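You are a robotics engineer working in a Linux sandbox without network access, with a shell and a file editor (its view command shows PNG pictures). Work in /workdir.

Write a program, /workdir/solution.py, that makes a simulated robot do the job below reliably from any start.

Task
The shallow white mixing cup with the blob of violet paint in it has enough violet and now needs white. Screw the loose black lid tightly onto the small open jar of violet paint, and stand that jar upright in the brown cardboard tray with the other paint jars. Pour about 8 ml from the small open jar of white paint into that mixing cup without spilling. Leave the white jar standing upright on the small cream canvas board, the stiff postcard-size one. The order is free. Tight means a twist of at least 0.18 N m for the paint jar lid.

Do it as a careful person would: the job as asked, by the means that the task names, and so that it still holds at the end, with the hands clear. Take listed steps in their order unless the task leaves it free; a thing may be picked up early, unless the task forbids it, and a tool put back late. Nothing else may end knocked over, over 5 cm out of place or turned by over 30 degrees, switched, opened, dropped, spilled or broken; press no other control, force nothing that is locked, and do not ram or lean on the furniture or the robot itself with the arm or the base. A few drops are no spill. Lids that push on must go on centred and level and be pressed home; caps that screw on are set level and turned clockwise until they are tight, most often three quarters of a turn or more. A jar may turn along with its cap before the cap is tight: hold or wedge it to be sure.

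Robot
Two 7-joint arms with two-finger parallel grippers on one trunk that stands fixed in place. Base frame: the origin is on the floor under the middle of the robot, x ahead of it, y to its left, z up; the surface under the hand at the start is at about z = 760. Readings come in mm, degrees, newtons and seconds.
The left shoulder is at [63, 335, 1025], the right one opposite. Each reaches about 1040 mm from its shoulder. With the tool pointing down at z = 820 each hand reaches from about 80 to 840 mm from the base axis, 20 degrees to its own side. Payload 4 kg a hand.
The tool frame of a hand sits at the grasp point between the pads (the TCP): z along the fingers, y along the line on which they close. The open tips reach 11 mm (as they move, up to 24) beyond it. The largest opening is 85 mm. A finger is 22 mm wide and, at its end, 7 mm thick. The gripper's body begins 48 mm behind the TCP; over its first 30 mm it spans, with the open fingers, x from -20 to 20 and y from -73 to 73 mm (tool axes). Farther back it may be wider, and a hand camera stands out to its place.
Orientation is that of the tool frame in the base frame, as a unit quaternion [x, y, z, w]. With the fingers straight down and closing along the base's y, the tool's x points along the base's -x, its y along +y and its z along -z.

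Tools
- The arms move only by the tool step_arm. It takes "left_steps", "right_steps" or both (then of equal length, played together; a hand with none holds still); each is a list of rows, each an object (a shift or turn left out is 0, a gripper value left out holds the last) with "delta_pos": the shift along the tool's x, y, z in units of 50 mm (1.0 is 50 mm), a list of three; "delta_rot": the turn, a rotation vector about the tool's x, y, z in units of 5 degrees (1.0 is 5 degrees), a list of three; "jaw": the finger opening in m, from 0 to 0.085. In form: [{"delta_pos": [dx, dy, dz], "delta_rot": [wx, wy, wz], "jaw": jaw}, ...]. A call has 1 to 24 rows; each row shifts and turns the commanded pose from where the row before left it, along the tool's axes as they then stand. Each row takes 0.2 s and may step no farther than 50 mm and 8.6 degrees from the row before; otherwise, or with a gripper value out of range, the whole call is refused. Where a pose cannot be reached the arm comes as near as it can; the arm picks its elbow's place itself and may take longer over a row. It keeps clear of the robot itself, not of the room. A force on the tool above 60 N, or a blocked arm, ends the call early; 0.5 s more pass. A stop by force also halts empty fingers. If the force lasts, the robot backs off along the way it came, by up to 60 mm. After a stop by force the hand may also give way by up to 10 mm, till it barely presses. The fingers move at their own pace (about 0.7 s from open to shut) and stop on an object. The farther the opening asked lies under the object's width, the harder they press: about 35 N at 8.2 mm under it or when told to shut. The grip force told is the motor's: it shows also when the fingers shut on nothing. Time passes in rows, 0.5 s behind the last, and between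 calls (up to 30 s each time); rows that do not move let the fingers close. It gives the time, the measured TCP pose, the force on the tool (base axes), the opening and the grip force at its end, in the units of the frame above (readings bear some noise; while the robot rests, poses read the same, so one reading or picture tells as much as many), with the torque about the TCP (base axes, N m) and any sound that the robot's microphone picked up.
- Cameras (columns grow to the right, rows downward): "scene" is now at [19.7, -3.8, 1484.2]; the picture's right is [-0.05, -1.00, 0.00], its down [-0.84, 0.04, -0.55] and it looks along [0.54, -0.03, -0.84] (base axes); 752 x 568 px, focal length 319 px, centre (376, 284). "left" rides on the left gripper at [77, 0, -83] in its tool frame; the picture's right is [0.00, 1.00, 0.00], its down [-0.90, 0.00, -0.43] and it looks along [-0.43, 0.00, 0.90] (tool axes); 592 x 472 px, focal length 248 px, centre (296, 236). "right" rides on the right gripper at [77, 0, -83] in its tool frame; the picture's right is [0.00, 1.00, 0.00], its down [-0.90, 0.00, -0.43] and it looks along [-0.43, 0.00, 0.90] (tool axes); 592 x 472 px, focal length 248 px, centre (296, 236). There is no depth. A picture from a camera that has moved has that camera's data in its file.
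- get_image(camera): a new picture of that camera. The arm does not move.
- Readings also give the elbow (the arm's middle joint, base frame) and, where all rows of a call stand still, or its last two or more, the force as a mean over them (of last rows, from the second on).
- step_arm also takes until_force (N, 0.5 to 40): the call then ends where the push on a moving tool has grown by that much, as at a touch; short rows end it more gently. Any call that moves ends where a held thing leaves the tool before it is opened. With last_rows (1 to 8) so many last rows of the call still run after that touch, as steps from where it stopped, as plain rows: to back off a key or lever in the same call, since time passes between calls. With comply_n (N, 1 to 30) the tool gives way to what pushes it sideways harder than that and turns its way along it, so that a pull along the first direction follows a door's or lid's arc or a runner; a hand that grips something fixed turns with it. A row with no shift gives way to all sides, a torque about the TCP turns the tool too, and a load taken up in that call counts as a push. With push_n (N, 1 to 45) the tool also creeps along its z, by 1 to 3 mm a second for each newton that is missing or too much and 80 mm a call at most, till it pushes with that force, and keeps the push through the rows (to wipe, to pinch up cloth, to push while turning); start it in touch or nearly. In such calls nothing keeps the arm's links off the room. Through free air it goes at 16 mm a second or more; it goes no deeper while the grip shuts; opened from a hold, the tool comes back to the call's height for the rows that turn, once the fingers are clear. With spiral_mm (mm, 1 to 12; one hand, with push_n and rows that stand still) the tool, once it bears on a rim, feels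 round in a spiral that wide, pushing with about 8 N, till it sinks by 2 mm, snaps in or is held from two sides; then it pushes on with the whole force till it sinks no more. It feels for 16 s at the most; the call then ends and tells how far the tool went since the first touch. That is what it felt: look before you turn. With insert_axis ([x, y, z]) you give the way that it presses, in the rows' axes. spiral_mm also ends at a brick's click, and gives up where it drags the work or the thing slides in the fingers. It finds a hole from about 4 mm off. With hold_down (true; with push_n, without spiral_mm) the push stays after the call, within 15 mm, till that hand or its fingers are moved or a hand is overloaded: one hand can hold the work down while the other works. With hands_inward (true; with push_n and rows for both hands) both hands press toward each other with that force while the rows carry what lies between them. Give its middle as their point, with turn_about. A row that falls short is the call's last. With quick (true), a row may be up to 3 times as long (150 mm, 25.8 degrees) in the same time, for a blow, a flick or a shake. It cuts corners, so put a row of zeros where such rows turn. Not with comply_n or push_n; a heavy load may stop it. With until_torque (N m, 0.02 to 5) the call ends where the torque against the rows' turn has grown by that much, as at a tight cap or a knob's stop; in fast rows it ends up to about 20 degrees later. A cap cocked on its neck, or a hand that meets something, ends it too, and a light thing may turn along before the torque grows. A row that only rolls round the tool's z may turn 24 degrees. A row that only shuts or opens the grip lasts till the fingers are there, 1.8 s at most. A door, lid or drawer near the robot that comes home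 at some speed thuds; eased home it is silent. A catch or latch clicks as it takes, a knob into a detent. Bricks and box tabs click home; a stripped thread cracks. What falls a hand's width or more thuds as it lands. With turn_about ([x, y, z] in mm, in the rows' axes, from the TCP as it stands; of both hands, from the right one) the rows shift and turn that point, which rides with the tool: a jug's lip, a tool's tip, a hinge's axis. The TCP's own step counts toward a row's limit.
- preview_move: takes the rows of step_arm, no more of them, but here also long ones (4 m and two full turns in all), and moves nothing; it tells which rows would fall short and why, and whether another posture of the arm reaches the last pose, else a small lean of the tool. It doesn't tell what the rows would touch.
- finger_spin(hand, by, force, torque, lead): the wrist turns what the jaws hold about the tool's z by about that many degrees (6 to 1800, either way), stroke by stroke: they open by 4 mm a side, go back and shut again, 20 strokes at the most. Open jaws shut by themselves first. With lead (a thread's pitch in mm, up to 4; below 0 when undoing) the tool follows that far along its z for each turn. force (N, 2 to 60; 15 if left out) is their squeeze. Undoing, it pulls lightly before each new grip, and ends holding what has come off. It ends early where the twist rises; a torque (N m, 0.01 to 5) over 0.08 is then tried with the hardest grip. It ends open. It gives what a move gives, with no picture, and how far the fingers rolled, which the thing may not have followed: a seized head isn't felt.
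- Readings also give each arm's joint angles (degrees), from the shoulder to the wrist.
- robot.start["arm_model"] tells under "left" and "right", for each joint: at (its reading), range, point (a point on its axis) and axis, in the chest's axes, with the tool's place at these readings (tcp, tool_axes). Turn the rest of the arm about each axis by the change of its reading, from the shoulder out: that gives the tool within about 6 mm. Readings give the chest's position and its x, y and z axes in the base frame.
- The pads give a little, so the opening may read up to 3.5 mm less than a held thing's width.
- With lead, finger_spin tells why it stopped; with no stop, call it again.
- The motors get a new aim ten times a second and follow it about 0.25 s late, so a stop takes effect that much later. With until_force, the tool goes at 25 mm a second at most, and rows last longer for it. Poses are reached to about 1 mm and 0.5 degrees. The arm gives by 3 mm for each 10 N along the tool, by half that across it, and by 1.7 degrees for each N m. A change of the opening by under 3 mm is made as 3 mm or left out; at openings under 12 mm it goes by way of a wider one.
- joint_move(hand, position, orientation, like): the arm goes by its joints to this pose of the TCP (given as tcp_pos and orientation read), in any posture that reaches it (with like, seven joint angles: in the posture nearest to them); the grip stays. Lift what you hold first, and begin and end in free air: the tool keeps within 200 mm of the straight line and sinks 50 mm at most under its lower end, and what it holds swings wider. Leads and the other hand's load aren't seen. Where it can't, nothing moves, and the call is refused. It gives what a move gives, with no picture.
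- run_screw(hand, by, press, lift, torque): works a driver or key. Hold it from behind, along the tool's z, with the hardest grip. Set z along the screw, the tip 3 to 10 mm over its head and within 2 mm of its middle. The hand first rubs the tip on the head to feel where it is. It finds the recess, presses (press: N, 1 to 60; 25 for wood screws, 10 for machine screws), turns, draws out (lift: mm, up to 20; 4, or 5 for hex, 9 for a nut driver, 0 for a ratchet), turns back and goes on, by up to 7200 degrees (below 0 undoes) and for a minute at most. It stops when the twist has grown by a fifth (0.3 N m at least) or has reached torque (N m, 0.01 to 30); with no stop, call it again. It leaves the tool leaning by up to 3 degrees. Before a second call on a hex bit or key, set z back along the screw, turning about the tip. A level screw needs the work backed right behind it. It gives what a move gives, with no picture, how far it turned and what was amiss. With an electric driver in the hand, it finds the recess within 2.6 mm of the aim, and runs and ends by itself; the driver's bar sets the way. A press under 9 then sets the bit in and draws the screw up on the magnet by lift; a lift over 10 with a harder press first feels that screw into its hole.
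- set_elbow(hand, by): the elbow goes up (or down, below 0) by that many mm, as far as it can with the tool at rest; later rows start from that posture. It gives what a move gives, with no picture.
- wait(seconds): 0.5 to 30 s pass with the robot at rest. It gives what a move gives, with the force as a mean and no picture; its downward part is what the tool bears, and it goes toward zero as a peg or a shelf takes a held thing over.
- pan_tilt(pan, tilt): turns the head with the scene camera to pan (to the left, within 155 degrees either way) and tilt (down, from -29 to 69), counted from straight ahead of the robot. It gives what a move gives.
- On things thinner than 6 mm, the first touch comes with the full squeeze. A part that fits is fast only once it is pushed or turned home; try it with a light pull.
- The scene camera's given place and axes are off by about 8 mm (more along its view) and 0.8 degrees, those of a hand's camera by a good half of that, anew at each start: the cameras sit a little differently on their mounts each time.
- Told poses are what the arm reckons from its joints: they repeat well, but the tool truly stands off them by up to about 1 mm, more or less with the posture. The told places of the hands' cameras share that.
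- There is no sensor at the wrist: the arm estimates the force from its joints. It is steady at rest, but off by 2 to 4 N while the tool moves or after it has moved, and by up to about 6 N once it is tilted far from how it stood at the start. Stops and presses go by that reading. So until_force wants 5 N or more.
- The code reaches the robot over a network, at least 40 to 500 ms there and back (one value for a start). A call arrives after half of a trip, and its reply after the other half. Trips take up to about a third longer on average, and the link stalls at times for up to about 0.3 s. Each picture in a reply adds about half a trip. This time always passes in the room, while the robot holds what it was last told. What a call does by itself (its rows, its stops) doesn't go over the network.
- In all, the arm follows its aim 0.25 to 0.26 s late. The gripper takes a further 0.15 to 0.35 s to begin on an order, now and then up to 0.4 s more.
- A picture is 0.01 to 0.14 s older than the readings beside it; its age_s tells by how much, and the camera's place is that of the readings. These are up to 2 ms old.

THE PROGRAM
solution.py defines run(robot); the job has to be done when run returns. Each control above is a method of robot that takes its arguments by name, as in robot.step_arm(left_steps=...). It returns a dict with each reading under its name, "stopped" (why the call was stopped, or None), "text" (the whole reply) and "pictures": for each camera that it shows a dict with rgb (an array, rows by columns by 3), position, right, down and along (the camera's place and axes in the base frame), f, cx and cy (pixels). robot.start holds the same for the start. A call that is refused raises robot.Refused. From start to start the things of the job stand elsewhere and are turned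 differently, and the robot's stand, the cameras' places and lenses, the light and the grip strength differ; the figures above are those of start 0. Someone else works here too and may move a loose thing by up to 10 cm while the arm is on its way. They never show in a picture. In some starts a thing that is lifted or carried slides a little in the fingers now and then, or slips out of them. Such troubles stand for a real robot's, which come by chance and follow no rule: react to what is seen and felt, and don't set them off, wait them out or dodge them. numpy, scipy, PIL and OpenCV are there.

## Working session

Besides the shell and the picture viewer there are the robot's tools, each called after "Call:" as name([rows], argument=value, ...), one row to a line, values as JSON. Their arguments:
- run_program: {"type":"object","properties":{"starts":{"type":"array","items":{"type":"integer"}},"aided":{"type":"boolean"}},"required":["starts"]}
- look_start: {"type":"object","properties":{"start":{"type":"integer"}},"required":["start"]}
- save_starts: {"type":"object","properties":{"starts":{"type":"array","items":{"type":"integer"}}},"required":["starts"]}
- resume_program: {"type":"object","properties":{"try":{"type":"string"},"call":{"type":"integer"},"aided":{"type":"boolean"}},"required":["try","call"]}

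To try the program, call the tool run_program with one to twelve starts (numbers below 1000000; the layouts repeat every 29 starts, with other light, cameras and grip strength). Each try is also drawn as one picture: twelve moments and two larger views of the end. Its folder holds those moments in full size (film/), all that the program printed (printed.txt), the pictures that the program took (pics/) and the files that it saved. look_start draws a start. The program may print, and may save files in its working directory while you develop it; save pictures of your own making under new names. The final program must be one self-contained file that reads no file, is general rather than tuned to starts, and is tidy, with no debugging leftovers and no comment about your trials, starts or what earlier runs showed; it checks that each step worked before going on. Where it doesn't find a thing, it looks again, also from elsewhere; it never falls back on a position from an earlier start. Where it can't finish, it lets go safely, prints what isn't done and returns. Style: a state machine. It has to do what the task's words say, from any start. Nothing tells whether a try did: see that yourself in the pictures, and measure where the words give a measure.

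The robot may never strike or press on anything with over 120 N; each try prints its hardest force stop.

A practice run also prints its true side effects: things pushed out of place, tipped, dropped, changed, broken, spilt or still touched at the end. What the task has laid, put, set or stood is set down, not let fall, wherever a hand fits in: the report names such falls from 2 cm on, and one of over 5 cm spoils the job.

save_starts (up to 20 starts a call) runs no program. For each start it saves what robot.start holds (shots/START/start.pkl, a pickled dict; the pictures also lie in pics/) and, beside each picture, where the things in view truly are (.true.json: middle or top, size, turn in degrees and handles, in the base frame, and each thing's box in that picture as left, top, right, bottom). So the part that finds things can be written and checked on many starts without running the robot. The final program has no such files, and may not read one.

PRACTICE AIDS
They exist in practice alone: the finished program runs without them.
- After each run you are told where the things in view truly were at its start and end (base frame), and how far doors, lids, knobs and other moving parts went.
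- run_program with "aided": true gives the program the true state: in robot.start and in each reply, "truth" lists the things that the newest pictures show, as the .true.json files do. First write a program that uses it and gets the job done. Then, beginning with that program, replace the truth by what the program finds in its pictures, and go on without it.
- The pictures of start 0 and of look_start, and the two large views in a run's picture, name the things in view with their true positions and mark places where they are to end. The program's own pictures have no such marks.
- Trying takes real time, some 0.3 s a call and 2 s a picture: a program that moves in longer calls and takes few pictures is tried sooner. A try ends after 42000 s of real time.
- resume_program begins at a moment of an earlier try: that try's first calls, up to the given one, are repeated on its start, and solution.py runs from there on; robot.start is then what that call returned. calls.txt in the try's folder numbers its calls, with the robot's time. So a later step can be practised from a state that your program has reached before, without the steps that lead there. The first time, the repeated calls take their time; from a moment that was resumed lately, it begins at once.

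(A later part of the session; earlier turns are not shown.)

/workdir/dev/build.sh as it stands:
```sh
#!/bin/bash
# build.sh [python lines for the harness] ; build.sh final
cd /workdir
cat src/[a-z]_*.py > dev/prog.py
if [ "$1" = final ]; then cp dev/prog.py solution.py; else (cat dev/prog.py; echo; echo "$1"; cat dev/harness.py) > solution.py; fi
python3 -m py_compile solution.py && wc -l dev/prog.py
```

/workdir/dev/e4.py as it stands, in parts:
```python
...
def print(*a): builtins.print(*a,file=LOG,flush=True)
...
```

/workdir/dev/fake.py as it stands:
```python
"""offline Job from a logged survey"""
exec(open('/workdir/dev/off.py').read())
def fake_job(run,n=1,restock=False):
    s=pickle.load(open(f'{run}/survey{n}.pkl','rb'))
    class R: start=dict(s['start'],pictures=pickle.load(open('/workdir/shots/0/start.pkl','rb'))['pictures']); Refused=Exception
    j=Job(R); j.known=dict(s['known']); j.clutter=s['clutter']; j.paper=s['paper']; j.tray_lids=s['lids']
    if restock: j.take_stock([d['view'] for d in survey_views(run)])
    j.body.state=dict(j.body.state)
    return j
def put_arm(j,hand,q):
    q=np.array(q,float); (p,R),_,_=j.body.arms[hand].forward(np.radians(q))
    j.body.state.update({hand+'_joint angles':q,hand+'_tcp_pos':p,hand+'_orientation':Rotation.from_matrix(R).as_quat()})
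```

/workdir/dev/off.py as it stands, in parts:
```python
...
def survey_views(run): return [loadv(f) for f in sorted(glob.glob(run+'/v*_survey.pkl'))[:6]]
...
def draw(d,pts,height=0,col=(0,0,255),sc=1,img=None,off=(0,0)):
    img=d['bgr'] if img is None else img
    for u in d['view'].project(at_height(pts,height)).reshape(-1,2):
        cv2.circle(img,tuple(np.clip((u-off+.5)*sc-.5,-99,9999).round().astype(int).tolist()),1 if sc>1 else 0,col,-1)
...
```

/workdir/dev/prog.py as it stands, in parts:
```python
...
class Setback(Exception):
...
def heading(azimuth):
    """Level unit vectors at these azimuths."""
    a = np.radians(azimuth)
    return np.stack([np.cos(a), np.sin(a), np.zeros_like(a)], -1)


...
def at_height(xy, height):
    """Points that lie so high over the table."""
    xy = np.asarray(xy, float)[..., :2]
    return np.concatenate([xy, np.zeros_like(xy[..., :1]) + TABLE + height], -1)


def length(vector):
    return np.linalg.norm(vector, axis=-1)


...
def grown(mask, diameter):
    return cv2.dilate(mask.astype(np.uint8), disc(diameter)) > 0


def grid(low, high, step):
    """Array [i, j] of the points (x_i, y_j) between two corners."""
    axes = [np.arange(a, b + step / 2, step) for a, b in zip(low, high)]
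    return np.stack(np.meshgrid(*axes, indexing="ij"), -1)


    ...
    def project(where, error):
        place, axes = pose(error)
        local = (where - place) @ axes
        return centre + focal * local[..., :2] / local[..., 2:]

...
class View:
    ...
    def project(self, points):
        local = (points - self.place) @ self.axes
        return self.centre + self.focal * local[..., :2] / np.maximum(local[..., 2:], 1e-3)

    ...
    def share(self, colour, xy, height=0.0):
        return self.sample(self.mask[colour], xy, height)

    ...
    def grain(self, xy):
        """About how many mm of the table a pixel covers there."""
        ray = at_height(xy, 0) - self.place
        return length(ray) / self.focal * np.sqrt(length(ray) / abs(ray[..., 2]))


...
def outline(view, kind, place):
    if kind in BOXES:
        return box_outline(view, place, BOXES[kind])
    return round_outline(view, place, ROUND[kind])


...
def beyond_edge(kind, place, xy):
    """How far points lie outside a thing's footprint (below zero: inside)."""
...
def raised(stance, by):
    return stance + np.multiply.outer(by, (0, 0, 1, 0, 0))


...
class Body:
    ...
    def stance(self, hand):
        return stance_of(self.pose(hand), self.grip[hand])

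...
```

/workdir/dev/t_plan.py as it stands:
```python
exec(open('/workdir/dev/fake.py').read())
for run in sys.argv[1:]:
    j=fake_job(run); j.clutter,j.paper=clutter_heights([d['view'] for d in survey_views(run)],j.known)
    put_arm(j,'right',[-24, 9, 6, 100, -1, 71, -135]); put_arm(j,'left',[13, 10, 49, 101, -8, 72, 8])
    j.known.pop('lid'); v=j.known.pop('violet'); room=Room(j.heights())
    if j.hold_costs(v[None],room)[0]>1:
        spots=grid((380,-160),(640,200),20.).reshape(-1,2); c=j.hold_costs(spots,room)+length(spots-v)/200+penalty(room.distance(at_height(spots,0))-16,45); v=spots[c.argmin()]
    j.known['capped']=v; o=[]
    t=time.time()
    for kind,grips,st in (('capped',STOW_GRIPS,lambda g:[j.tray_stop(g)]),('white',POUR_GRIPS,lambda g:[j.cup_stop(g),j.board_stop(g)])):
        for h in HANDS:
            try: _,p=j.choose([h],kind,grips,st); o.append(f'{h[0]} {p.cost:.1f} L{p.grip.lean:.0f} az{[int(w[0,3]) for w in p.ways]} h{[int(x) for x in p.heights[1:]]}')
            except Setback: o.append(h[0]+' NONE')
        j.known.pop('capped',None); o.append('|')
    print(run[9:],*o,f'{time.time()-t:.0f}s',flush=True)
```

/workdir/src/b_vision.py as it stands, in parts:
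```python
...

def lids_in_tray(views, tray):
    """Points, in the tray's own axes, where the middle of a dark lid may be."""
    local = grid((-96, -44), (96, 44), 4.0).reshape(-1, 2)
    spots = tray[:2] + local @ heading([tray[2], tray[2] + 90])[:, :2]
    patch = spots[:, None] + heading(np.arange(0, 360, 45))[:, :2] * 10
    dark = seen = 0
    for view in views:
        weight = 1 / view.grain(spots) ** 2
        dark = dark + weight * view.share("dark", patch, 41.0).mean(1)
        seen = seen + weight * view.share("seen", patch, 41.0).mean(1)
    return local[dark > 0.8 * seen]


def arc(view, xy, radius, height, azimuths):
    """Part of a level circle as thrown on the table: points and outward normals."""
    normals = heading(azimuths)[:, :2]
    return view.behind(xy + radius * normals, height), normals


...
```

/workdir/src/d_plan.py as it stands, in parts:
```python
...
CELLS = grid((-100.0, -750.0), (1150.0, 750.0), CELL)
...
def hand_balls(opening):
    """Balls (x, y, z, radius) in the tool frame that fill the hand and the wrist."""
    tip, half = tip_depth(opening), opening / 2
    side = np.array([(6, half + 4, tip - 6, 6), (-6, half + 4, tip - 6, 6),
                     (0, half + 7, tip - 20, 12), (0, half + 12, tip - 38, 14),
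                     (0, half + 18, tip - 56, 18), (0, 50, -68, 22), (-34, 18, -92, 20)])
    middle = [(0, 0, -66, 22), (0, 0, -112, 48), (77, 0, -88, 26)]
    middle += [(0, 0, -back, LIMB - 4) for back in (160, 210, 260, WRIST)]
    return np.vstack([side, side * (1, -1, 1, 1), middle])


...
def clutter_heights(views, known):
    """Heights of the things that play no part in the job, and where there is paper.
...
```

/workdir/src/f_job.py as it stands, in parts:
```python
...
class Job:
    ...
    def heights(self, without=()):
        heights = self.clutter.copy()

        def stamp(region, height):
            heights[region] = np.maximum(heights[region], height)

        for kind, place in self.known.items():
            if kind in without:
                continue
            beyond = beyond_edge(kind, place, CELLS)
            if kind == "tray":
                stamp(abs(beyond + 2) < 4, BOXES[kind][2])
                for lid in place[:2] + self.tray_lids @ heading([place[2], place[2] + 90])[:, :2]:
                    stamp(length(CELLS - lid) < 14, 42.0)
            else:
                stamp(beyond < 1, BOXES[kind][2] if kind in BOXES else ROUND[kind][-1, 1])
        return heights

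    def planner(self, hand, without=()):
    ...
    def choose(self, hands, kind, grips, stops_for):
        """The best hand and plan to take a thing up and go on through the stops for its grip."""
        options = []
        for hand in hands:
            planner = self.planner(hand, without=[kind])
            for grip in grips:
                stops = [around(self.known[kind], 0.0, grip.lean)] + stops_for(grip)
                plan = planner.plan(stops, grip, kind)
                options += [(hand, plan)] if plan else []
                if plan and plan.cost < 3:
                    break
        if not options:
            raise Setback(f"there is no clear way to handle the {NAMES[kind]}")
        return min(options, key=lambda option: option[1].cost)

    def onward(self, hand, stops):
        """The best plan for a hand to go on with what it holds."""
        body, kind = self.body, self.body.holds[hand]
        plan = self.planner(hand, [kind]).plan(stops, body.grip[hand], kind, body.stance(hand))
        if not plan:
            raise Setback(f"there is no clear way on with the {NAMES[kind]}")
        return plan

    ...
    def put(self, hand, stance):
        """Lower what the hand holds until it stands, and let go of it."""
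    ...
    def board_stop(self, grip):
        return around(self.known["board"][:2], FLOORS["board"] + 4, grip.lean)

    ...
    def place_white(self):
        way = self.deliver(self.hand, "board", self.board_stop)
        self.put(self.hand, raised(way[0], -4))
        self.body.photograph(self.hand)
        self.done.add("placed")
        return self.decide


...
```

```bash
cd /workdir && cat > dev/t_tr.py <<'E'
exec(open('/workdir/dev/fake.py').read())
ims=[]
for run in sys.argv[1:]:
    j=fake_job(run); tray=j.known['tray']
    vs=survey_views(run); d=max(vs,key=lambda d:d['view'].share('seen',outline(d['view'],'tray',tray)[0]).mean()**3/d['view'].grain(tray[:2]))
    u=d['view'].project(at_height(tray[:2],20)).astype(int); x0,y0=max(u[0]-110,0),max(u[1]-110,0)
    im=np.zeros((220,220,3),np.uint8); c=d['bgr'][y0:y0+220,x0:x0+220]; im[:c.shape[0],:c.shape[1]]=c
    im=cv2.resize(im,None,fx=3,fy=3,interpolation=cv2.INTER_CUBIC)
    draw(d,tray[:2]+j.tray_lids@heading([tray[2],tray[2]+90])[:,:2],41,(0,0,255),3,im,np.array([x0,y0]))
    ims.append(im)
    R=heading([tray[2],tray[2]+90])[:,:2]
    seen={}
    for dd in vs:
        for t in dd['truth']:
            if 'jar' in t['name'] and 'centre' in t and beyond_edge('tray',tray,np.array(t['centre']))<0: seen[str(t['centre'])]=(t['name'],((np.array(t['centre'][:2])-tray[:2])@R.T).round(),t['centre'][2],t['size'])
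            if t['name']=='paint tray': seen['t']=t
    for v in seen.values(): print(v)
cv2.imwrite('/tmp/a.png',np.hstack(ims))
E
python3 dev/t_tr.py runs/009_start0 runs/009_start9
```

```text
{'name': 'paint tray', 'top': [829.0, 162.0, 761.0], 'size': [207.0, 102.0], 'yaw': -7.0}
('paint jar lid', array([ 74., -25.]), 796.0, [29.0, 29.0, 10.0])
('paint jar lid', array([74., 30.]), 796.0, [29.0, 29.0, 10.0])
('black paint jar', array([ 74., -25.]), 781.0, [31.0, 31.0, 38.0])
('green paint jar', array([74., 30.]), 781.0, [31.0, 31.0, 38.0])
('paint jar lid', array([24., 30.]), 796.0, [29.0, 29.0, 10.0])
('paint jar lid', array([ 24., -25.]), 796.0, [29.0, 29.0, 10.0])
('paint jar lid', array([-26.,  30.]), 796.0, [29.0, 29.0, 10.0])
('red paint jar', array([24., 30.]), 781.0, [31.0, 31.0, 38.0])
('pink paint jar', array([ 24., -25.]), 781.0, [31.0, 31.0, 38.0])
('yellow paint jar', array([-26.,  30.]), 781.0, [31.0, 31.0, 38.0])
{'name': 'paint tray', 'top': [929.0, 55.0, 761.0], 'size': [207.0, 102.0], 'yaw': -21.0}
('paint jar lid', array([ 72., -25.]), 796.0, [29.0, 29.0, 10.0])
('paint jar lid', array([72., 29.]), 796.0, [29.0, 29.0, 10.0])
('black paint jar', array([ 72., -25.]), 781.0, [31.0, 31.0, 38.0])
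('green paint jar', array([72., 29.]), 781.0, [31.0, 31.0, 38.0])
('paint jar lid', array([ 22., -25.]), 796.0, [29.0, 29.0, 10.0])
('paint jar lid', array([22., 28.]), 796.0, [29.0, 29.0, 10.0])
('red paint jar', array([22., 28.]), 781.0, [31.0, 31.0, 38.0])
('paint jar lid', array([-29.,  28.]), 796.0, [29.0, 29.0, 10.0])
```

View /tmp/a.png

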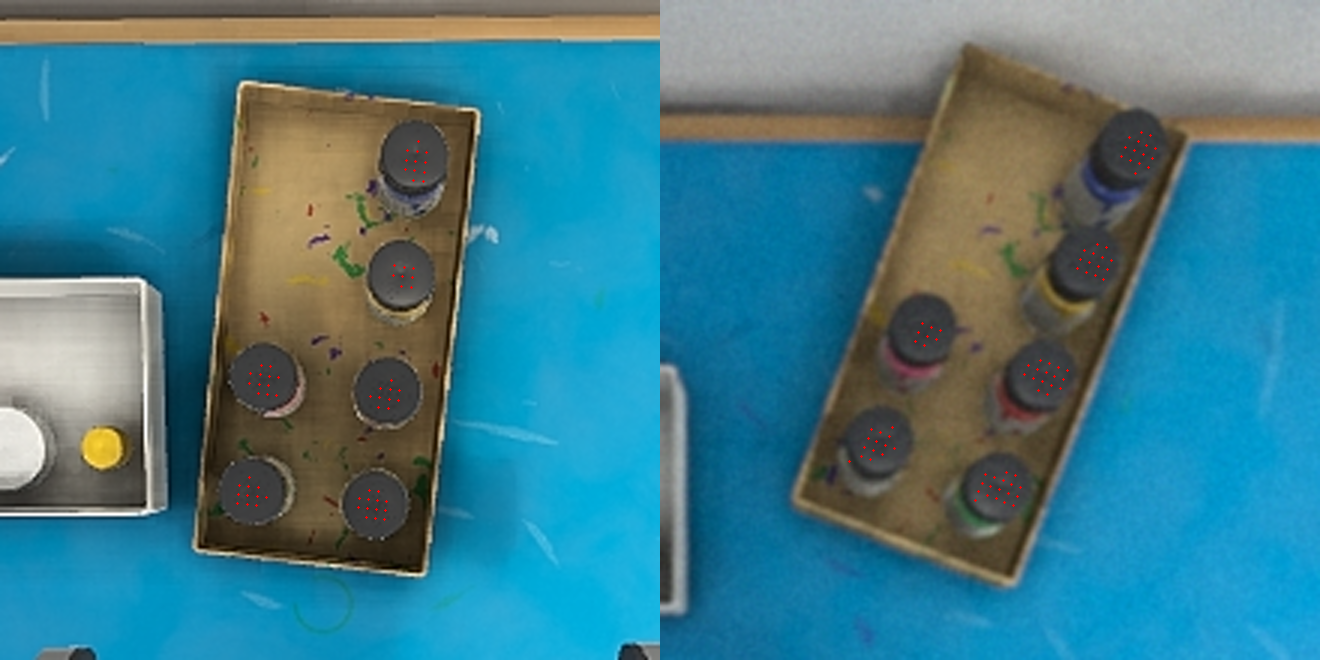

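```bash
cd /workdir && python3 - <<'E'
import re
p='src/b_vision.py'; s=open(p).read()
old=s[s.index('def lids_in_tray'):s.index('def arc(')]
new='''def lids_in_tray(views, tray):
    """The middles of the dark lids in the tray, in its own axes."""
    local = grid((-96, -44), (96, 44), 2.0)
    spots = tray[:2] + local @ heading([tray[2], tray[2] + 90])[:, :2]
    patch = spots[..., None, :] + heading(np.arange(0, 360, 45))[:, :2] * 10
    dark = seen = 0
    for view in views:
        weight = 1 / view.grain(spots) ** 2
        dark = dark + weight * view.share("dark", patch, 41.0).mean(-1)
        seen = seen + weight * view.share("seen", patch, 41.0).mean(-1)
    lids, count = ndimage.label(grown(dark > 0.8 * seen, 5))
    return np.reshape([local[lids == k].mean(0) for k in range(1, count + 1)], (-1, 2))


'''
s=s.replace(old,new); open(p,'w').write(s)
p='src/f_job.py'; s=open(p).read()
s=s.replace('stamp(length(CELLS - lid) < 14, 42.0)','stamp(length(CELLS - lid) < 15, 42.0)')
open(p,'w').write(s)
p='src/d_plan.py'; s=open(p).read()
s=s.replace('''                     (0, half + 7, tip - 20, 12), (0, half + 12, tip - 38, 14),
''','''                     (4, half + 6, tip - 20, 8), (-4, half + 6, tip - 20, 8),
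                     (0, half + 10, tip - 38, 13),
''')
open(p,'w').write(s)
p='dev/t_plan.py'; s=open(p).read()
s=s.replace("j=fake_job(run); j.clutter,j.paper=clutter_heights([d['view'] for d in survey_views(run)],j.known)","j=fake_job(run); vs=[d['view'] for d in survey_views(run)]; j.clutter,j.paper=clutter_heights(vs,j.known); j.tray_lids=lids_in_tray(vs,j.known['tray']); print(j.tray_lids.round().astype(int).tolist())")
open(p,'w').write(s)
E
(python3 dev/t_plan.py runs/009_start0 runs/009_start9 runs/010_start4 runs/010_start11 > /tmp/o1 &  python3 dev/t_plan.py runs/010_start10 runs/009_start18 runs/010_start1 runs/010_start3 > /tmp/o2; wait); cat /tmp/o1 /tmp/o2
```

```text
[[-71, 29], [-24, 29], [28, -25], [27, 27], [75, -26], [75, 27]]
start0 l 6.1 L58 az[-60, -30] h[75] r 7.7 L58 az[-15, 30] h[75] | l 16.9 L52 az[75, 60, 30] h[55, 55] r 14.6 L52 az[90, 165, 165] h[55, 55] | 2s
[[-72, 30], [-24, 30], [26, 29], [27, -25], [78, -28], [75, 28]]
start9 l 10.1 L58 az[-15, -30] h[75] r NONE | l 8.7 L52 az[-120, -120, -120] h[55, 55] r 8.8 L62 az[105, 150, 105] h[55, 55] | 3s
[[-76, 27], [-74, -25], [-25, -26], [-26, 29], [28, -27], [73, -25]]
start4 l 3.9 L58 az[15, -15] h[75] r 6.2 L58 az[0, 0] h[75] | l 8.0 L52 az[-135, -135, -135] h[55, 55] r 8.6 L52 az[165, 150, 150] h[55, 55] | 4s
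[[-75, 30], [-25, 29], [25, -24], [24, 29], [72, -20], [74, 30]]
start11 l 3.3 L58 az[-45, -15] h[75] r 3.5 L58 az[0, -15] h[75] | l 10.3 L62 az[-90, -150, -150] h[55, 55] r 9.5 L62 az[120, 120, 120] h[55, 55] | 3s
[[-75, -26], [-75, 29], [-24, -26], [-26, 27], [25, -26], [73, -24]]
start10 l 2.2 L45 az[-30, 0] h[55] r 2.9 L52 az[-15, 0] h[55] | l 8.1 L62 az[-120, -120, -120] h[55, 55] r 8.3 L62 az[135, 120, 120] h[55, 55] | 4s
[[-79, 27], [-76, -26], [-26, -26], [-29, 26], [25, -26], [74, -25]]
start18 l 2.2 L45 az[30, -15] h[35] r 2.7 L52 az[-15, -15] h[35] | l 8.3 L62 az[-105, -120, -120] h[55, 55] r 8.2 L62 az[120, 120, 120] h[55, 55] | 4s
[[-76, 31], [-27, 31], [23, 30], [26, -26], [73, 30], [75, -26]]
start1 l 2.9 L58 az[-60, -60] h[75] r 3.7 L58 az[0, 0] h[75] | l 8.8 L52 az[-135, -105, -120] h[55, 55] r 8.7 L52 az[90, 120, 120] h[55, 55] | 4s
[[-77, 27], [-25, 27], [28, -26], [26, 27], [75, -26], [75, 27]]
start3 l 4.0 L58 az[15, 15] h[75] r 4.1 L58 az[-45, 15] h[75] | l 10.4 L62 az[-120, -165, -135] h[55, 55] r 9.2 L62 az[120, 120, 120] h[55, 55] | 3s
```

```bash
cd /workdir && python3 - <<'E'
p='src/f_job.py'; s=open(p).read()
s=s.replace('''planner = self.planner(hand, without=[kind])
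            for grip''','''planner = self.planner(hand, without=[kind, "board"])
            for grip''')
s=s.replace('''        plan = self.planner(hand, [kind]).plan(stops, body.grip[hand], kind, body.stance(hand))
''','''        planner = self.planner(hand, without=[kind, "board"])
        plan = planner.plan(stops, body.grip[hand], kind, body.stance(hand))
''')
s=s.replace('FLOORS["board"] + 4, grip.lean','FLOORS["board"], grip.lean').replace('self.put(self.hand, raised(way[0], -4))','self.put(self.hand, way[0])')
open(p,'w').write(s)
E
sed -i 's/; print(j.tray_lids.round().astype(int).tolist())//' dev/t_plan.py
(python3 dev/t_plan.py runs/009_start0 runs/009_start9 runs/010_start4 runs/010_start11 > /tmp/o1 &  python3 dev/t_plan.py runs/010_start10 runs/009_start18 runs/010_start1 runs/010_start3 > /tmp/o2; wait); cat /tmp/o1 /tmp/o2; dev/build.sh ""
```

```text
start0 l 6.1 L58 az[-60, -30] h[75] r 7.7 L58 az[-15, 30] h[75] | l 10.7 L52 az[75, 60, 30] h[55, 55] r 8.5 L52 az[90, 165, 150] h[55, 55] | 2s
start9 l 10.1 L58 az[-15, -30] h[75] r NONE | l 2.5 L62 az[-105, -120, -120] h[55, 55] r 2.6 L62 az[105, 150, 105] h[55, 55] | 2s
start4 l 3.9 L58 az[15, -15] h[75] r 6.2 L58 az[0, 0] h[75] | l 2.4 L62 az[-135, -120, -150] h[55, 55] r 2.4 L52 az[165, 150, 150] h[55, 55] | 3s
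start11 l 3.3 L58 az[-45, -15] h[75] r 3.5 L58 az[0, -15] h[75] | l 4.2 L62 az[-90, -150, -150] h[55, 55] r 3.3 L62 az[120, 120, 120] h[55, 55] | 3s
start10 l 2.2 L45 az[-30, 0] h[55] r 2.9 L52 az[-15, 0] h[55] | l 1.9 L62 az[-120, -120, -120] h[55, 55] r 2.1 L62 az[135, 120, 120] h[55, 55] | 3s
start18 l 2.2 L45 az[30, -15] h[35] r 2.7 L52 az[-15, -15] h[35] | l 2.1 L62 az[-105, -120, -120] h[55, 55] r 2.1 L62 az[120, 120, 105] h[55, 55] | 2s
start1 l 2.9 L58 az[-60, -60] h[75] r 3.7 L58 az[0, 0] h[75] | l 2.6 L52 az[-135, -105, -120] h[55, 55] r 2.7 L62 az[90, 105, 120] h[55, 55] | 4s
start3 l 4.0 L58 az[15, 15] h[75] r 4.1 L58 az[-45, 15] h[75] | l 4.2 L62 az[-120, -165, -135] h[55, 55] r 3.0 L62 az[120, 120, 120] h[55, 55] | 3s
1480 dev/prog.py
```

Call:
run_program(starts=[0,9,13,22,25,2], aided=true)

```text
start 0: the program ran to its end; ended at 220 s after 148 calls; force stops 0; side effects: jar violet is still touched; picture: runs/011_start0/film.png
truly, at the start (base frame, mm): violet paint jar middle [644.0, -135.0, 779.0], turned 71.0 degrees; paint tray top [829.0, 162.0, 761.0], turned -7.0 degrees; white paint jar middle [263.0, 264.0, 779.0], turned 4.0 degrees; mixing cup middle [269.0, 165.0, 775.0], turned 144.0 degrees; postcard-size canvas board middle [264.0, -59.0, 762.0], turned -98.0 degrees; blank drawing sheet middle [545.0, 435.0, 760.0], its own corners [[464.0, 534.0, 760.0], [479.0, 325.0, 760.0], [626.0, 335.0, 760.0], [612.0, 545.0, 760.0]], 100% lying open; bottle cap middle [520.0, 250.0, 766.0], turned -90.0 degrees; spare mixing cup middle [560.0, -255.0, 775.0], turned -50.0 degrees; paint jar lid middle [600.0, 240.0, 765.0], turned -90.0 degrees; grass painting middle [561.0, 49.0, 760.0], its own corners [[487.0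, 153.0, 760.0], [490.0, -58.0, 760.0], [638.0, -55.0, 760.0], [637.0, 155.0, 760.0]], 100% lying open; desk fan vanes middle [793.0, 587.0, 1025.0], turned to 0.0 degrees (shut 0.0, open 180.0); water jar middle [720.0, -205.0, 804.0], turned -90.0 degrees; round paintbrush middle [572.0, -350.0, 771.0], turned 0.0 degrees; bottle cap middle [778.0, 365.0, 768.0], turned -90.0 degrees; wide bottle cap middle [778.0, 318.0, 768.0], turned -50.0 degrees; paint jar lid middle [758.0, 198.0, 796.0], turned 5.0 degrees
truly, at the end (base frame, mm): violet paint jar middle [532.0, -90.0, 779.0], turned 71.0 degrees; paint tray top [829.0, 162.0, 761.0], turned -7.0 degrees; white paint jar middle [263.0, 264.0, 779.0], turned 4.0 degrees; mixing cup middle [269.0, 165.0, 775.0], turned 144.0 degrees; postcard-size canvas board middle [264.0, -59.0, 762.0], turned -98.0 degrees; grass painting middle [561.0, 49.0, 760.0], its own corners [[487.0, 153.0, 760.0], [490.0, -58.0, 760.0], [638.0, -55.0, 760.0], [637.0, 155.0, 760.0]], 100% lying open; spare mixing cup middle [560.0, -255.0, 775.0], turned -50.0 degrees; water jar middle [720.0, -205.0, 804.0], turned -90.0 degrees; round paintbrush middle [572.0, -350.0, 771.0], turned 0.0 degrees; brush rest middle [625.0, -370.0, 770.0], turned -90.0 degrees; fine liner brush middle [570.0, -390.0, 770.0], turned 0.0 degrees; paint jar lid middle [751.0, 144.0, 796.0], turned 1.0 degrees; green paint jar middle [751.0, 144.0, 781.0], turned 1.0 degrees; blank drawing sheet middle [545.0, 435.0, 760.0], its own corners [[464.0, 534.0, 760.0], [479.0, 325.0, 760.0], [626.0, 335.0, 760.0], [612.0, 545.0, 760.0]], 100% lying open; small water bottle middle [850.0, -120.0, 816.0], turned -90.0 degrees; paint jar lid middle [600.0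, 240.0, 765.0], turned -90.0 degrees
truly, parts that move: desk fan vanes turns from 0 (shut) to 180 (open) degrees: 0 at the start, 0 to 0 on the way, 0 at the end
Setback: the violet jar did not come to stand where it should.
Setback: the violet jar did not come to stand where it should.
Setback: the violet jar did not come to stand where it should.
Setback: the violet jar did not come to stand where it should.
Setback: the violet jar did not come to stand where it should.
Setback: the violet jar did not come to stand where it should.
Setback: the violet jar did not come to stand where it should.
Setback: the violet jar did not come to stand where it should.
Setback: the violet jar did not come to stand where it should.
Setback: the violet jar did not come to stand where it should.
Setback: the violet jar did not come to stand where it should.
Setback: the violet jar did not come to stand where it should.
Setback: the violet jar did not come to stand where it should.
Setback: the violet jar did not come to stand where it should.
Setback: the violet jar did not come to stand where it should.
Setback: the violet jar did not come to stand where it should.
Setback: the violet jar did not come to stand where it should.
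Setback: the violet jar did not come to stand where it should.
Setback: the violet jar did not come to stand where it should.
Setback: the violet jar did not come to stand where it should.
Setback: the violet jar did not come to stand where it should.
Not done: screwing the lid tight, standing the violet jar in the tray, pouring the white paint, standing the white jar on the board.

start 9: the program ran to its end; ended at 568 s after 242 calls; force stops 0; side effects: none; picture: runs/011_start9/film.png
truly, at the start (base frame, mm): violet paint jar middle [709.0, -163.0, 779.0], turned -28.0 degrees; paint tray top [929.0, 55.0, 761.0], turned -21.0 degrees; white paint jar middle [367.0, 274.0, 779.0], turned -30.0 degrees; mixing cup middle [300.0, 84.0, 775.0], turned 103.0 degrees; postcard-size canvas board middle [422.0, -231.0, 762.0], turned 133.0 degrees; wide flat paintbrush middle [410.0, -476.0, 764.0], turned -90.0 degrees; bottle cap middle [570.0, 200.0, 766.0], turned -90.0 degrees; paint jar lid middle [650.0, 190.0, 765.0], turned -90.0 degrees; sponge middle [580.0, -560.0, 776.0]; blank drawing sheet middle [595.0, 385.0, 760.0], its own corners [[514.0, 485.0, 760.0], [529.0, 275.0, 760.0], [676.0, 285.0, 760.0], [661.0, 495.0, 760.0]], 100% lying open; grass painting middle [611.0, 0.0, 760.0], its own corners [[537.0, 103.0, 760.0], [540.0, -108.0, 760.0], [688.0, -104.0, 760.0], [687.0, 105.0, 760.0]], 100% lying open; fine liner brush middle [621.0, -440.0, 770.0], turned 0.0 degrees
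truly, at the end (base frame, mm): violet paint jar middle [961.0, 65.0, 781.0], turned -3.0 degrees; paint tray top [929.0, 55.0, 761.0], turned -21.0 degrees; white paint jar middle [367.0, 274.0, 779.0], turned -30.0 degrees; mixing cup middle [300.0, 84.0, 775.0], turned 103.0 degrees; postcard-size canvas board middle [378.0, -277.0, 762.0], turned 132.0 degrees; wide flat paintbrush middle [410.0, -476.0, 764.0], turned -90.0 degrees; sponge middle [580.0, -560.0, 776.0]; fine liner brush middle [621.0, -440.0, 770.0], turned 0.0 degrees; blank drawing sheet middle [595.0, 385.0, 760.0], its own corners [[514.0, 485.0, 760.0], [529.0, 275.0, 760.0], [676.0, 285.0, 760.0], [661.0, 495.0, 760.0]], 100% lying open; round paintbrush middle [622.0, -400.0, 771.0], turned 0.0 degrees; spare mixing cup middle [610.0, -305.0, 775.0], turned -50.0 degrees; pen drawer middle [454.0, 380.0, 656.0], slid to 0.0 (shut 0.0, open 320.0); spare paint drawer middle [454.0, -380.0, 656.0], slid to 0.0 (shut 0.0, open 320.0); brush rest middle [675.0, -420.0, 770.0], turned -90.0 degrees; pen cap middle [675.0, 593.0, 766.0], turned 5.0 degrees; sketch pen middle [670.0, 646.0, 765.0], turned 5.0 degrees
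truly, parts that move: spare paint drawer slides from 0 (shut) to 320 (open) mm: 0 at the start, 0 to 0 on the way, 0 at the end; pen drawer slides from 0 (shut) to 320 (open) mm: 0 at the start, 0 to 0 on the way, 0 at the end
Setback: the capped violet jar did not come to stand where it should.
Setback: there is no clear way to handle the capped violet jar.
Setback: step_arm was refused: 0.0853 is not a number from 0 to 0.085.
Setback: step_arm was refused: 0.0853 is not a number from 0 to 0.085.
Setback: step_arm was refused: 0.0853 is not a number from 0 to 0.085.
Setback: step_arm was refused: 0.0853 is not a number from 0 to 0.085.
Setback: step_arm was refused: 0.0853 is not a number from 0 to 0.085.
Setback: step_arm was refused: 0.0853 is not a number from 0 to 0.085.
Setback: step_arm was refused: 0.0853 is not a number from 0 to 0.085.
Setback: step_arm was refused: 0.0853 is not a number from 0 to 0.085.
Setback: step_arm was refused: 0.0853 is not a number from 0 to 0.085.
Setback: step_arm was refused: 0.0853 is not a number from 0 to 0.085.
Setback: step_arm was refused: 0.0853 is not a number from 0 to 0.085.
Setback: step_arm was refused: 0.0853 is not a number from 0 to 0.085.
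Setback: step_arm was refused: 0.0853 is not a number from 0 to 0.085.
Setback: step_arm was refused: 0.0853 is not a number from 0 to 0.085.
Setback: step_arm was refused: 0.0853 is not a number from 0 to 0.085.
Setback: step_arm was refused: 0.0853 is not a number from 0 to 0.085.
Setback: step_arm was refused: 0.0853 is not a number from 0 to 0.085.
Setback: step_arm was refused: 0.0853 is not a number from 0 to 0.085.
Setback: step_arm was refused: 0.0853 is not a number from 0 to 0.085.
Not done: standing the violet jar in the tray, pouring the white paint, standing the white jar on the board.

start 13: the program ran to its end; ended at 463 s after 205 calls; force stops 0; side effects: none; picture: runs/011_start13/film.png
truly, at the start (base frame, mm): violet paint jar middle [497.0, 95.0, 779.0], turned 152.0 degrees; paint tray top [819.0, 33.0, 761.0], turned -15.0 degrees; white paint jar middle [363.0, 304.0, 779.0], turned -1.0 degrees; mixing cup middle [320.0, 201.0, 775.0], turned -177.0 degrees; postcard-size canvas board middle [250.0, -24.0, 762.0], turned -6.0 degrees; blank drawing sheet middle [545.0, 385.0, 760.0], its own corners [[464.0, 484.0, 760.0], [479.0, 275.0, 760.0], [626.0, 285.0, 760.0], [612.0, 495.0, 760.0]], 100% lying open; desk fan vanes middle [793.0, 537.0, 1025.0], turned to 0.0 degrees (shut 0.0, open 180.0); bottle cap middle [520.0, 200.0, 766.0], turned -90.0 degrees; grass painting middle [561.0, -1.0, 760.0], its own corners [[487.0, 103.0, 760.0], [490.0, -108.0, 760.0], [638.0, -105.0, 760.0], [637.0, 105.0, 760.0]], 100% lying open; pen cap middle [625.0, 593.0, 766.0], turned 5.0 degrees; paint jar lid middle [600.0, 190.0, 765.0], turned -90.0 degrees
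truly, at the end (base frame, mm): violet paint jar middle [841.0, 42.0, 781.0], turned 101.0 degrees; paint tray top [819.0, 33.0, 761.0], turned -15.0 degrees; white paint jar middle [363.0, 304.0, 779.0], turned -1.0 degrees; mixing cup middle [320.0, 201.0, 775.0], turned -177.0 degrees; postcard-size canvas board middle [250.0, -24.0, 762.0], turned -6.0 degrees; paint jar lid middle [801.0, 65.0, 796.0], turned -38.0 degrees; paint jar lid middle [841.0, 42.0, 796.0], turned -153.0 degrees; paint jar lid middle [753.0, 78.0, 796.0], turned -3.0 degrees; paint jar lid middle [788.0, 13.0, 796.0], turned -29.0 degrees; pink paint jar middle [801.0, 65.0, 781.0], turned -38.0 degrees; paint jar lid middle [836.0, 0.0, 796.0], turned 5.0 degrees; paint jar lid middle [740.0, 26.0, 796.0], turned -7.0 degrees; black paint jar middle [753.0, 78.0, 781.0], turned -3.0 degrees; red paint jar middle [788.0, 13.0, 781.0], turned -29.0 degrees; paint jar lid middle [885.0, -12.0, 796.0], turned -20.0 degrees; paint tray middle [819.0, 33.0, 769.0], turned -15.0 degrees
truly, parts that move: desk fan vanes turns from 0 (shut) to 180 (open) degrees: 0 at the start, 0 to 0 on the way, 0 at the end
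Setback: the tray is not where it was.
Setback: the capped violet jar is not where it was.
Setback: step_arm was refused: 0.0851 is not a number from 0 to 0.085.
Setback: step_arm was refused: 0.0851 is not a number from 0 to 0.085.
Setback: step_arm was refused: 0.0851 is not a number from 0 to 0.085.
Setback: step_arm was refused: 0.0851 is not a number from 0 to 0.085.
Setback: step_arm was refused: 0.0851 is not a number from 0 to 0.085.
Setback: step_arm was refused: 0.0851 is not a number from 0 to 0.085.
Setback: step_arm was refused: 0.0851 is not a number from 0 to 0.085.
Setback: step_arm was refused: 0.0851 is not a number from 0 to 0.085.
Setback: step_arm was refused: 0.0851 is not a number from 0 to 0.085.
Setback: step_arm was refused: 0.0851 is not a number from 0 to 0.085.
Setback: step_arm was refused: 0.0851 is not a number from 0 to 0.085.
Setback: step_arm was refused: 0.0851 is not a number from 0 to 0.085.
Setback: step_arm was refused: 0.0851 is not a number from 0 to 0.085.
Setback: step_arm was refused: 0.0851 is not a number from 0 to 0.085.
Setback: step_arm was refused: 0.0851 is not a number from 0 to 0.085.
Setback: step_arm was refused: 0.0851 is not a number from 0 to 0.085.
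Setback: step_arm was refused: 0.0851 is not a number from 0 to 0.085.
Setback: step_arm was refused: 0.0851 is not a number from 0 to 0.085.
Setback: step_arm was refused: 0.0851 is not a number from 0 to 0.085.
Not done: standing the violet jar in the tray, pouring the white paint, standing the white jar on the board.

start 22: the program ran to its end; ended at 95 s after 49 calls; force stops 0; side effects: jar violet is still touched; picture: runs/011_start22/film.png
truly, at the start (base frame, mm): violet paint jar middle [645.0, 69.0, 779.0], turned 21.0 degrees; paint tray top [925.0, -2.0, 761.0], turned -160.0 degrees; white paint jar middle [434.0, 188.0, 779.0], turned 65.0 degrees; mixing cup middle [504.0, -34.0, 775.0], turned 19.0 degrees; postcard-size canvas board middle [737.0, -220.0, 762.0], turned 171.0 degrees; grass painting middle [711.0, -50.0, 760.0], its own corners [[637.0, 53.0, 760.0], [640.0, -158.0, 760.0], [788.0, -154.0, 760.0], [787.0, 55.0, 760.0]], 100% lying open; bottle cap middle [670.0, 150.0, 766.0], turned -90.0 degrees
truly, at the end (base frame, mm): violet paint jar middle [644.0, 69.0, 779.0], turned 22.0 degrees; paint tray top [925.0, -2.0, 761.0], turned -160.0 degrees; white paint jar middle [434.0, 188.0, 779.0], turned 65.0 degrees; mixing cup middle [504.0, -34.0, 775.0], turned 19.0 degrees; postcard-size canvas board middle [737.0, -220.0, 762.0], turned 171.0 degrees; bottle cap middle [670.0, 150.0, 766.0], turned -90.0 degrees; grass painting middle [711.0, -50.0, 760.0], its own corners [[637.0, 53.0, 760.0], [640.0, -158.0, 760.0], [788.0, -154.0, 760.0], [787.0, 55.0, 760.0]], 100% lying open; paint jar lid middle [750.0, 140.0, 765.0], turned -90.0 degrees; blue paint jar middle [845.0, -2.0,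 781.0], turned -165.0 degrees; paint jar lid middle [845.0, -2.0, 796.0], turned -165.0 degrees; yellow paint jar middle [892.0, 15.0, 781.0], turned -140.0 degrees; paint jar lid middle [892.0, 15.0, 796.0], turned -140.0 degrees; blank drawing sheet middle [695.0, 335.0, 760.0], its own corners [[614.0, 435.0, 760.0], [629.0, 225.0, 760.0], [776.0, 235.0, 760.0], [761.0, 445.0, 760.0]], 100% lying open; paint tray middle [925.0, -2.0, 769.0], turned -160.0 degrees; red paint jar middle [939.0, 32.0, 781.0], turned -174.0 degrees; paint jar lid middle [939.0, 32.0, 796.0], turned -174.0 degrees
truly, parts that move: spare paint drawer slides from 0 (shut) to 320 (open) mm: 0 at the start, 0 to 0 on the way, 0 at the end; pen drawer slides from 0 (shut) to 320 (open) mm: 0 at the start, 0 to 0 on the way, 0 at the end
Setback: there is no clear way to handle the lid.
Setback: step_arm was refused: 0.0851 is not a number from 0 to 0.085.
Setback: step_arm was refused: 0.0851 is not a number from 0 to 0.085.
Setback: step_arm was refused: 0.0851 is not a number from 0 to 0.085.
Setback: step_arm was refused: 0.0851 is not a number from 0 to 0.085.
Setback: step_arm was refused: 0.0851 is not a number from 0 to 0.085.
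Setback: step_arm was refused: 0.0851 is not a number from 0 to 0.085.
Setback: step_arm was refused: 0.0851 is not a number from 0 to 0.085.
Setback: step_arm was refused: 0.0851 is not a number from 0 to 0.085.
Setback: step_arm was refused: 0.0851 is not a number from 0 to 0.085.
Setback: step_arm was refused: 0.0851 is not a number from 0 to 0.085.
Setback: step_arm was refused: 0.0851 is not a number from 0 to 0.085.
Setback: step_arm was refused: 0.0851 is not a number from 0 to 0.085.
Setback: step_arm was refused: 0.0851 is not a number from 0 to 0.085.
Setback: step_arm was refused: 0.0851 is not a number from 0 to 0.085.
Setback: step_arm was refused: 0.0851 is not a number from 0 to 0.085.
Setback: step_arm was refused: 0.0851 is not a number from 0 to 0.085.
Setback: step_arm was refused: 0.0851 is not a number from 0 to 0.085.
Setback: step_arm was refused: 0.0851 is not a number from 0 to 0.085.
Setback: step_arm was refused: 0.0851 is not a number from 0 to 0.085.
Setback: step_arm was refused: 0.0851 is not a number from 0 to 0.085.
Not done: screwing the lid tight, standing the violet jar in the tray, pouring the white paint, standing the white jar on the board.

start 25: the program ran to its end; ended at 1429 s after 728 calls; force stops 0; side effects: none; picture: runs/011_start25/film.png
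truly, at the start (base frame, mm): violet paint jar middle [801.0, -174.0, 779.0], turned 153.0 degrees; white paint jar middle [465.0, 172.0, 779.0], turned 58.0 degrees; mixing cup middle [304.0, 51.0, 775.0], turned -85.0 degrees; postcard-size canvas board middle [393.0, -134.0, 762.0], turned 19.0 degrees; spare mixing cup middle [610.0, -355.0, 775.0], turned -50.0 degrees; grass painting middle [611.0, -51.0, 760.0], its own corners [[537.0, 53.0, 760.0], [540.0, -158.0, 760.0], [688.0, -155.0, 760.0], [687.0, 55.0, 760.0]], 100% lying open; round paintbrush middle [622.0, -450.0, 771.0], turned 0.0 degrees; water jar middle [770.0, -305.0, 804.0], turned -90.0 degrees; fine liner brush middle [620.0, -490.0, 770.0], turned 0.0 degrees; brush rest middle [675.0, -470.0, 770.0], turned -90.0 degrees; wide flat paintbrush middle [410.0, -526.0, 764.0], turned -90.0 degrees; bottle cap middle [570.0, 150.0, 766.0], turned -90.0 degrees; spare paint drawer middle [453.0, -430.0, 656.0], slid to 0.0 (shut 0.0, open 320.0); blank drawing sheet middle [595.0, 335.0, 760.0], its own corners [[514.0, 434.0, 760.0], [529.0, 225.0, 760.0], [676.0, 235.0, 760.0], [662.0, 445.0, 760.0]], 100% lying open; paint jar lid middle [650.0, 140.0, 765.0], turned -90.0 degrees; paint jar lid middle [798.0, -33.0, 796.0], turned 56.0 degrees
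truly, at the end (base frame, mm): white paint jar middle [411.0, -248.0, 779.0], turned 51.0 degrees; mixing cup middle [304.0, 51.0, 775.0], turned -85.0 degrees; postcard-size canvas board middle [393.0, -134.0, 762.0], turned 19.0 degrees; wide flat paintbrush middle [410.0, -526.0, 764.0], turned -90.0 degrees; spare mixing cup middle [610.0, -355.0, 775.0], turned -50.0 degrees; grass painting middle [611.0, -51.0, 760.0], its own corners [[537.0, 53.0, 760.0], [540.0, -158.0, 760.0], [688.0, -155.0, 760.0], [687.0, 55.0, 760.0]], 100% lying open; sponge middle [580.0, -610.0, 776.0]; fine liner brush middle [620.0, -490.0, 770.0], turned 0.0 degrees; round paintbrush middle [622.0, -450.0, 771.0], turned 0.0 degrees; spare paint drawer middle [453.0, -430.0, 656.0], slid to 0.0 (shut 0.0, open 320.0); water jar middle [770.0, -305.0, 804.0], turned -90.0 degrees; brush rest middle [675.0, -470.0, 770.0], turned -90.0 degrees; bottle cap middle [570.0, 150.0, 766.0], turned -90.0 degrees
truly, parts that move: spare paint drawer slides from 0 (shut) to 320 (open) mm: 0 at the start, 0 to 0 on the way, 0 at the end; pen drawer slides from 0 (shut) to 320 (open) mm: 0 at the start, 0 to 0 on the way, 0 at the end; desk fan vanes turns from 0 (shut) to 180 (open) degrees: 0 at the start, 0 to 0 on the way, 0 at the end
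Setback: the lid does not go over the jar's neck.
Setback: the lid does not go over the jar's neck.
Setback: the canvas board is not where it was.
Setback: the canvas board is not where it was.
Setback: step_arm was refused: 0.0853 is not a number from 0 to 0.085.
Setback: step_arm was refused: 0.0853 is not a number from 0 to 0.085.
Setback: step_arm was refused: 0.0853 is not a number from 0 to 0.085.
Setback: step_arm was refused: 0.0853 is not a number from 0 to 0.085.
Setback: step_arm was refused: 0.0853 is not a number from 0 to 0.085.
Setback: step_arm was refused: 0.0853 is not a number from 0 to 0.085.
Setback: step_arm was refused: 0.0853 is not a number from 0 to 0.085.
Setback: step_arm was refused: 0.0853 is not a number from 0 to 0.085.
Setback: step_arm was refused: 0.0853 is not a number from 0 to 0.085.
Setback: step_arm was refused: 0.0853 is not a number from 0 to 0.085.
Setback: step_arm was refused: 0.0853 is not a number from 0 to 0.085.
Setback: step_arm was refused: 0.0853 is not a number from 0 to 0.085.
Setback: step_arm was refused: 0.0853 is not a number from 0 to 0.085.
Setback: step_arm was refused: 0.0853 is not a number from 0 to 0.085.
Setback: step_arm was refused: 0.0853 is not a number from 0 to 0.085.
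Setback: step_arm was refused: 0.0853 is not a number from 0 to 0.085.
Setback: step_arm was refused: 0.0853 is not a number from 0 to 0.085.
Not done: standing the white jar on the board.

start 2: the program ran to its end; ended at 201 s after 75 calls; force stops 0; side effects: none; picture: runs/011_start2/film.png
truly, at the start (base frame, mm): violet paint jar middle [453.0, 170.0, 779.0], turned 96.0 degrees; paint tray top [847.0, -37.0, 761.0], turned -7.0 degrees; white paint jar middle [222.0, 227.0, 779.0], turned 114.0 degrees; mixing cup middle [351.0, -42.0, 775.0], turned 77.0 degrees; postcard-size canvas board middle [263.0, -174.0, 762.0], turned -18.0 degrees; bottle cap middle [520.0, 200.0, 766.0], turned -90.0 degrees; paint jar lid middle [600.0, 190.0, 765.0], turned -90.0 degrees; blank drawing sheet middle [545.0, 385.0, 760.0], its own corners [[464.0, 484.0, 760.0], [479.0, 275.0, 760.0], [626.0, 285.0, 760.0], [612.0, 495.0, 760.0]], 100% lying open; spare mixing cup middle [560.0, -305.0, 775.0], turned -50.0 degrees; grass painting middle [561.0, -1.0, 760.0], its own corners [[487.0, 103.0, 760.0], [490.0, -108.0, 760.0], [638.0, -105.0, 760.0], [637.0, 105.0, 760.0]], 100% lying open; water jar middle [720.0, -255.0, 804.0], turned -90.0 degrees; round paintbrush middle [572.0, -400.0, 771.0], turned 0.0 degrees
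truly, at the end (base frame, mm): violet paint jar middle [452.0, 170.0, 779.0], turned 97.0 degrees; paint tray top [847.0, -37.0, 761.0], turned -7.0 degrees; white paint jar middle [222.0, 227.0, 779.0], turned 114.0 degrees; mixing cup middle [351.0, -42.0, 775.0], turned 77.0 degrees; postcard-size canvas board middle [263.0, -174.0, 762.0], turned -18.0 degrees; water bottle cap middle [850.0, -170.0, 867.0], turned -90.0 degrees; paint jar lid middle [769.0, -56.0, 796.0], turned 1.0 degrees; paint jar lid middle [819.0, -61.0, 796.0], turned -21.0 degrees; small water bottle middle [850.0, -170.0, 816.0], turned -90.0 degrees; green paint jar middle [769.0, -55.0, 781.0], turned 1.0 degrees; paint jar lid middle [869.0, -67.0, 796.0], turned 13.0 degrees; paint jar lid middle [776.0, -2.0, 796.0], turned 5.0 degrees; red paint jar middle [819.0, -61.0, 781.0], turned -21.0 degrees; paint jar lid middle [825.0, -8.0, 796.0], turned -29.0 degrees; yellow paint jar middle [869.0, -67.0, 781.0], turned 13.0 degrees; black paint jar middle [776.0, -2.0, 781.0], turned 5.0 degrees
truly, parts that move: desk fan vanes turns from 0 (shut) to 180 (open) degrees: 0 at the start, 0 to 0 on the way, 0 at the end
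Setback: the lid slipped out of the left hand.
Setback: the lid is not to be seen.
Setback: step_arm was refused: 0.0852 is not a number from 0 to 0.085.
Setback: step_arm was refused: 0.0852 is not a number from 0 to 0.085.
Setback: step_arm was refused: 0.0852 is not a number from 0 to 0.085.
Setback: step_arm was refused: 0.0852 is not a number from 0 to 0.085.
Setback: step_arm was refused: 0.0852 is not a number from 0 to 0.085.
Setback: step_arm was refused: 0.0852 is not a number from 0 to 0.085.
Setback: step_arm was refused: 0.0852 is not a number from 0 to 0.085.
Setback: step_arm was refused: 0.0852 is not a number from 0 to 0.085.
Setback: step_arm was refused: 0.0852 is not a number from 0 to 0.085.
Setback: step_arm was refused: 0.0852 is not a number from 0 to 0.085.
Setback: step_arm was refused: 0.0852 is not a number from 0 to 0.085.
Setback: step_arm was refused: 0.0852 is not a number from 0 to 0.085.
Setback: step_arm was refused: 0.0852 is not a number from 0 to 0.085.
Setback: step_arm was refused: 0.0852 is not a number from 0 to 0.085.
Setback: step_arm was refused: 0.0852 is not a number from 0 to 0.085.
Setback: step_arm was refused: 0.0852 is not a number from 0 to 0.085.
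Setback: step_arm was refused: 0.0852 is not a number from 0 to 0.085.
Setback: step_arm was refused: 0.0852 is not a number from 0 to 0.085.
Setback: step_arm was refused: 0.0852 is not a number from 0 to 0.085.
Not done: screwing the lid tight, standing the violet jar in the tray, pouring the white paint, standing the white jar on the board.
```

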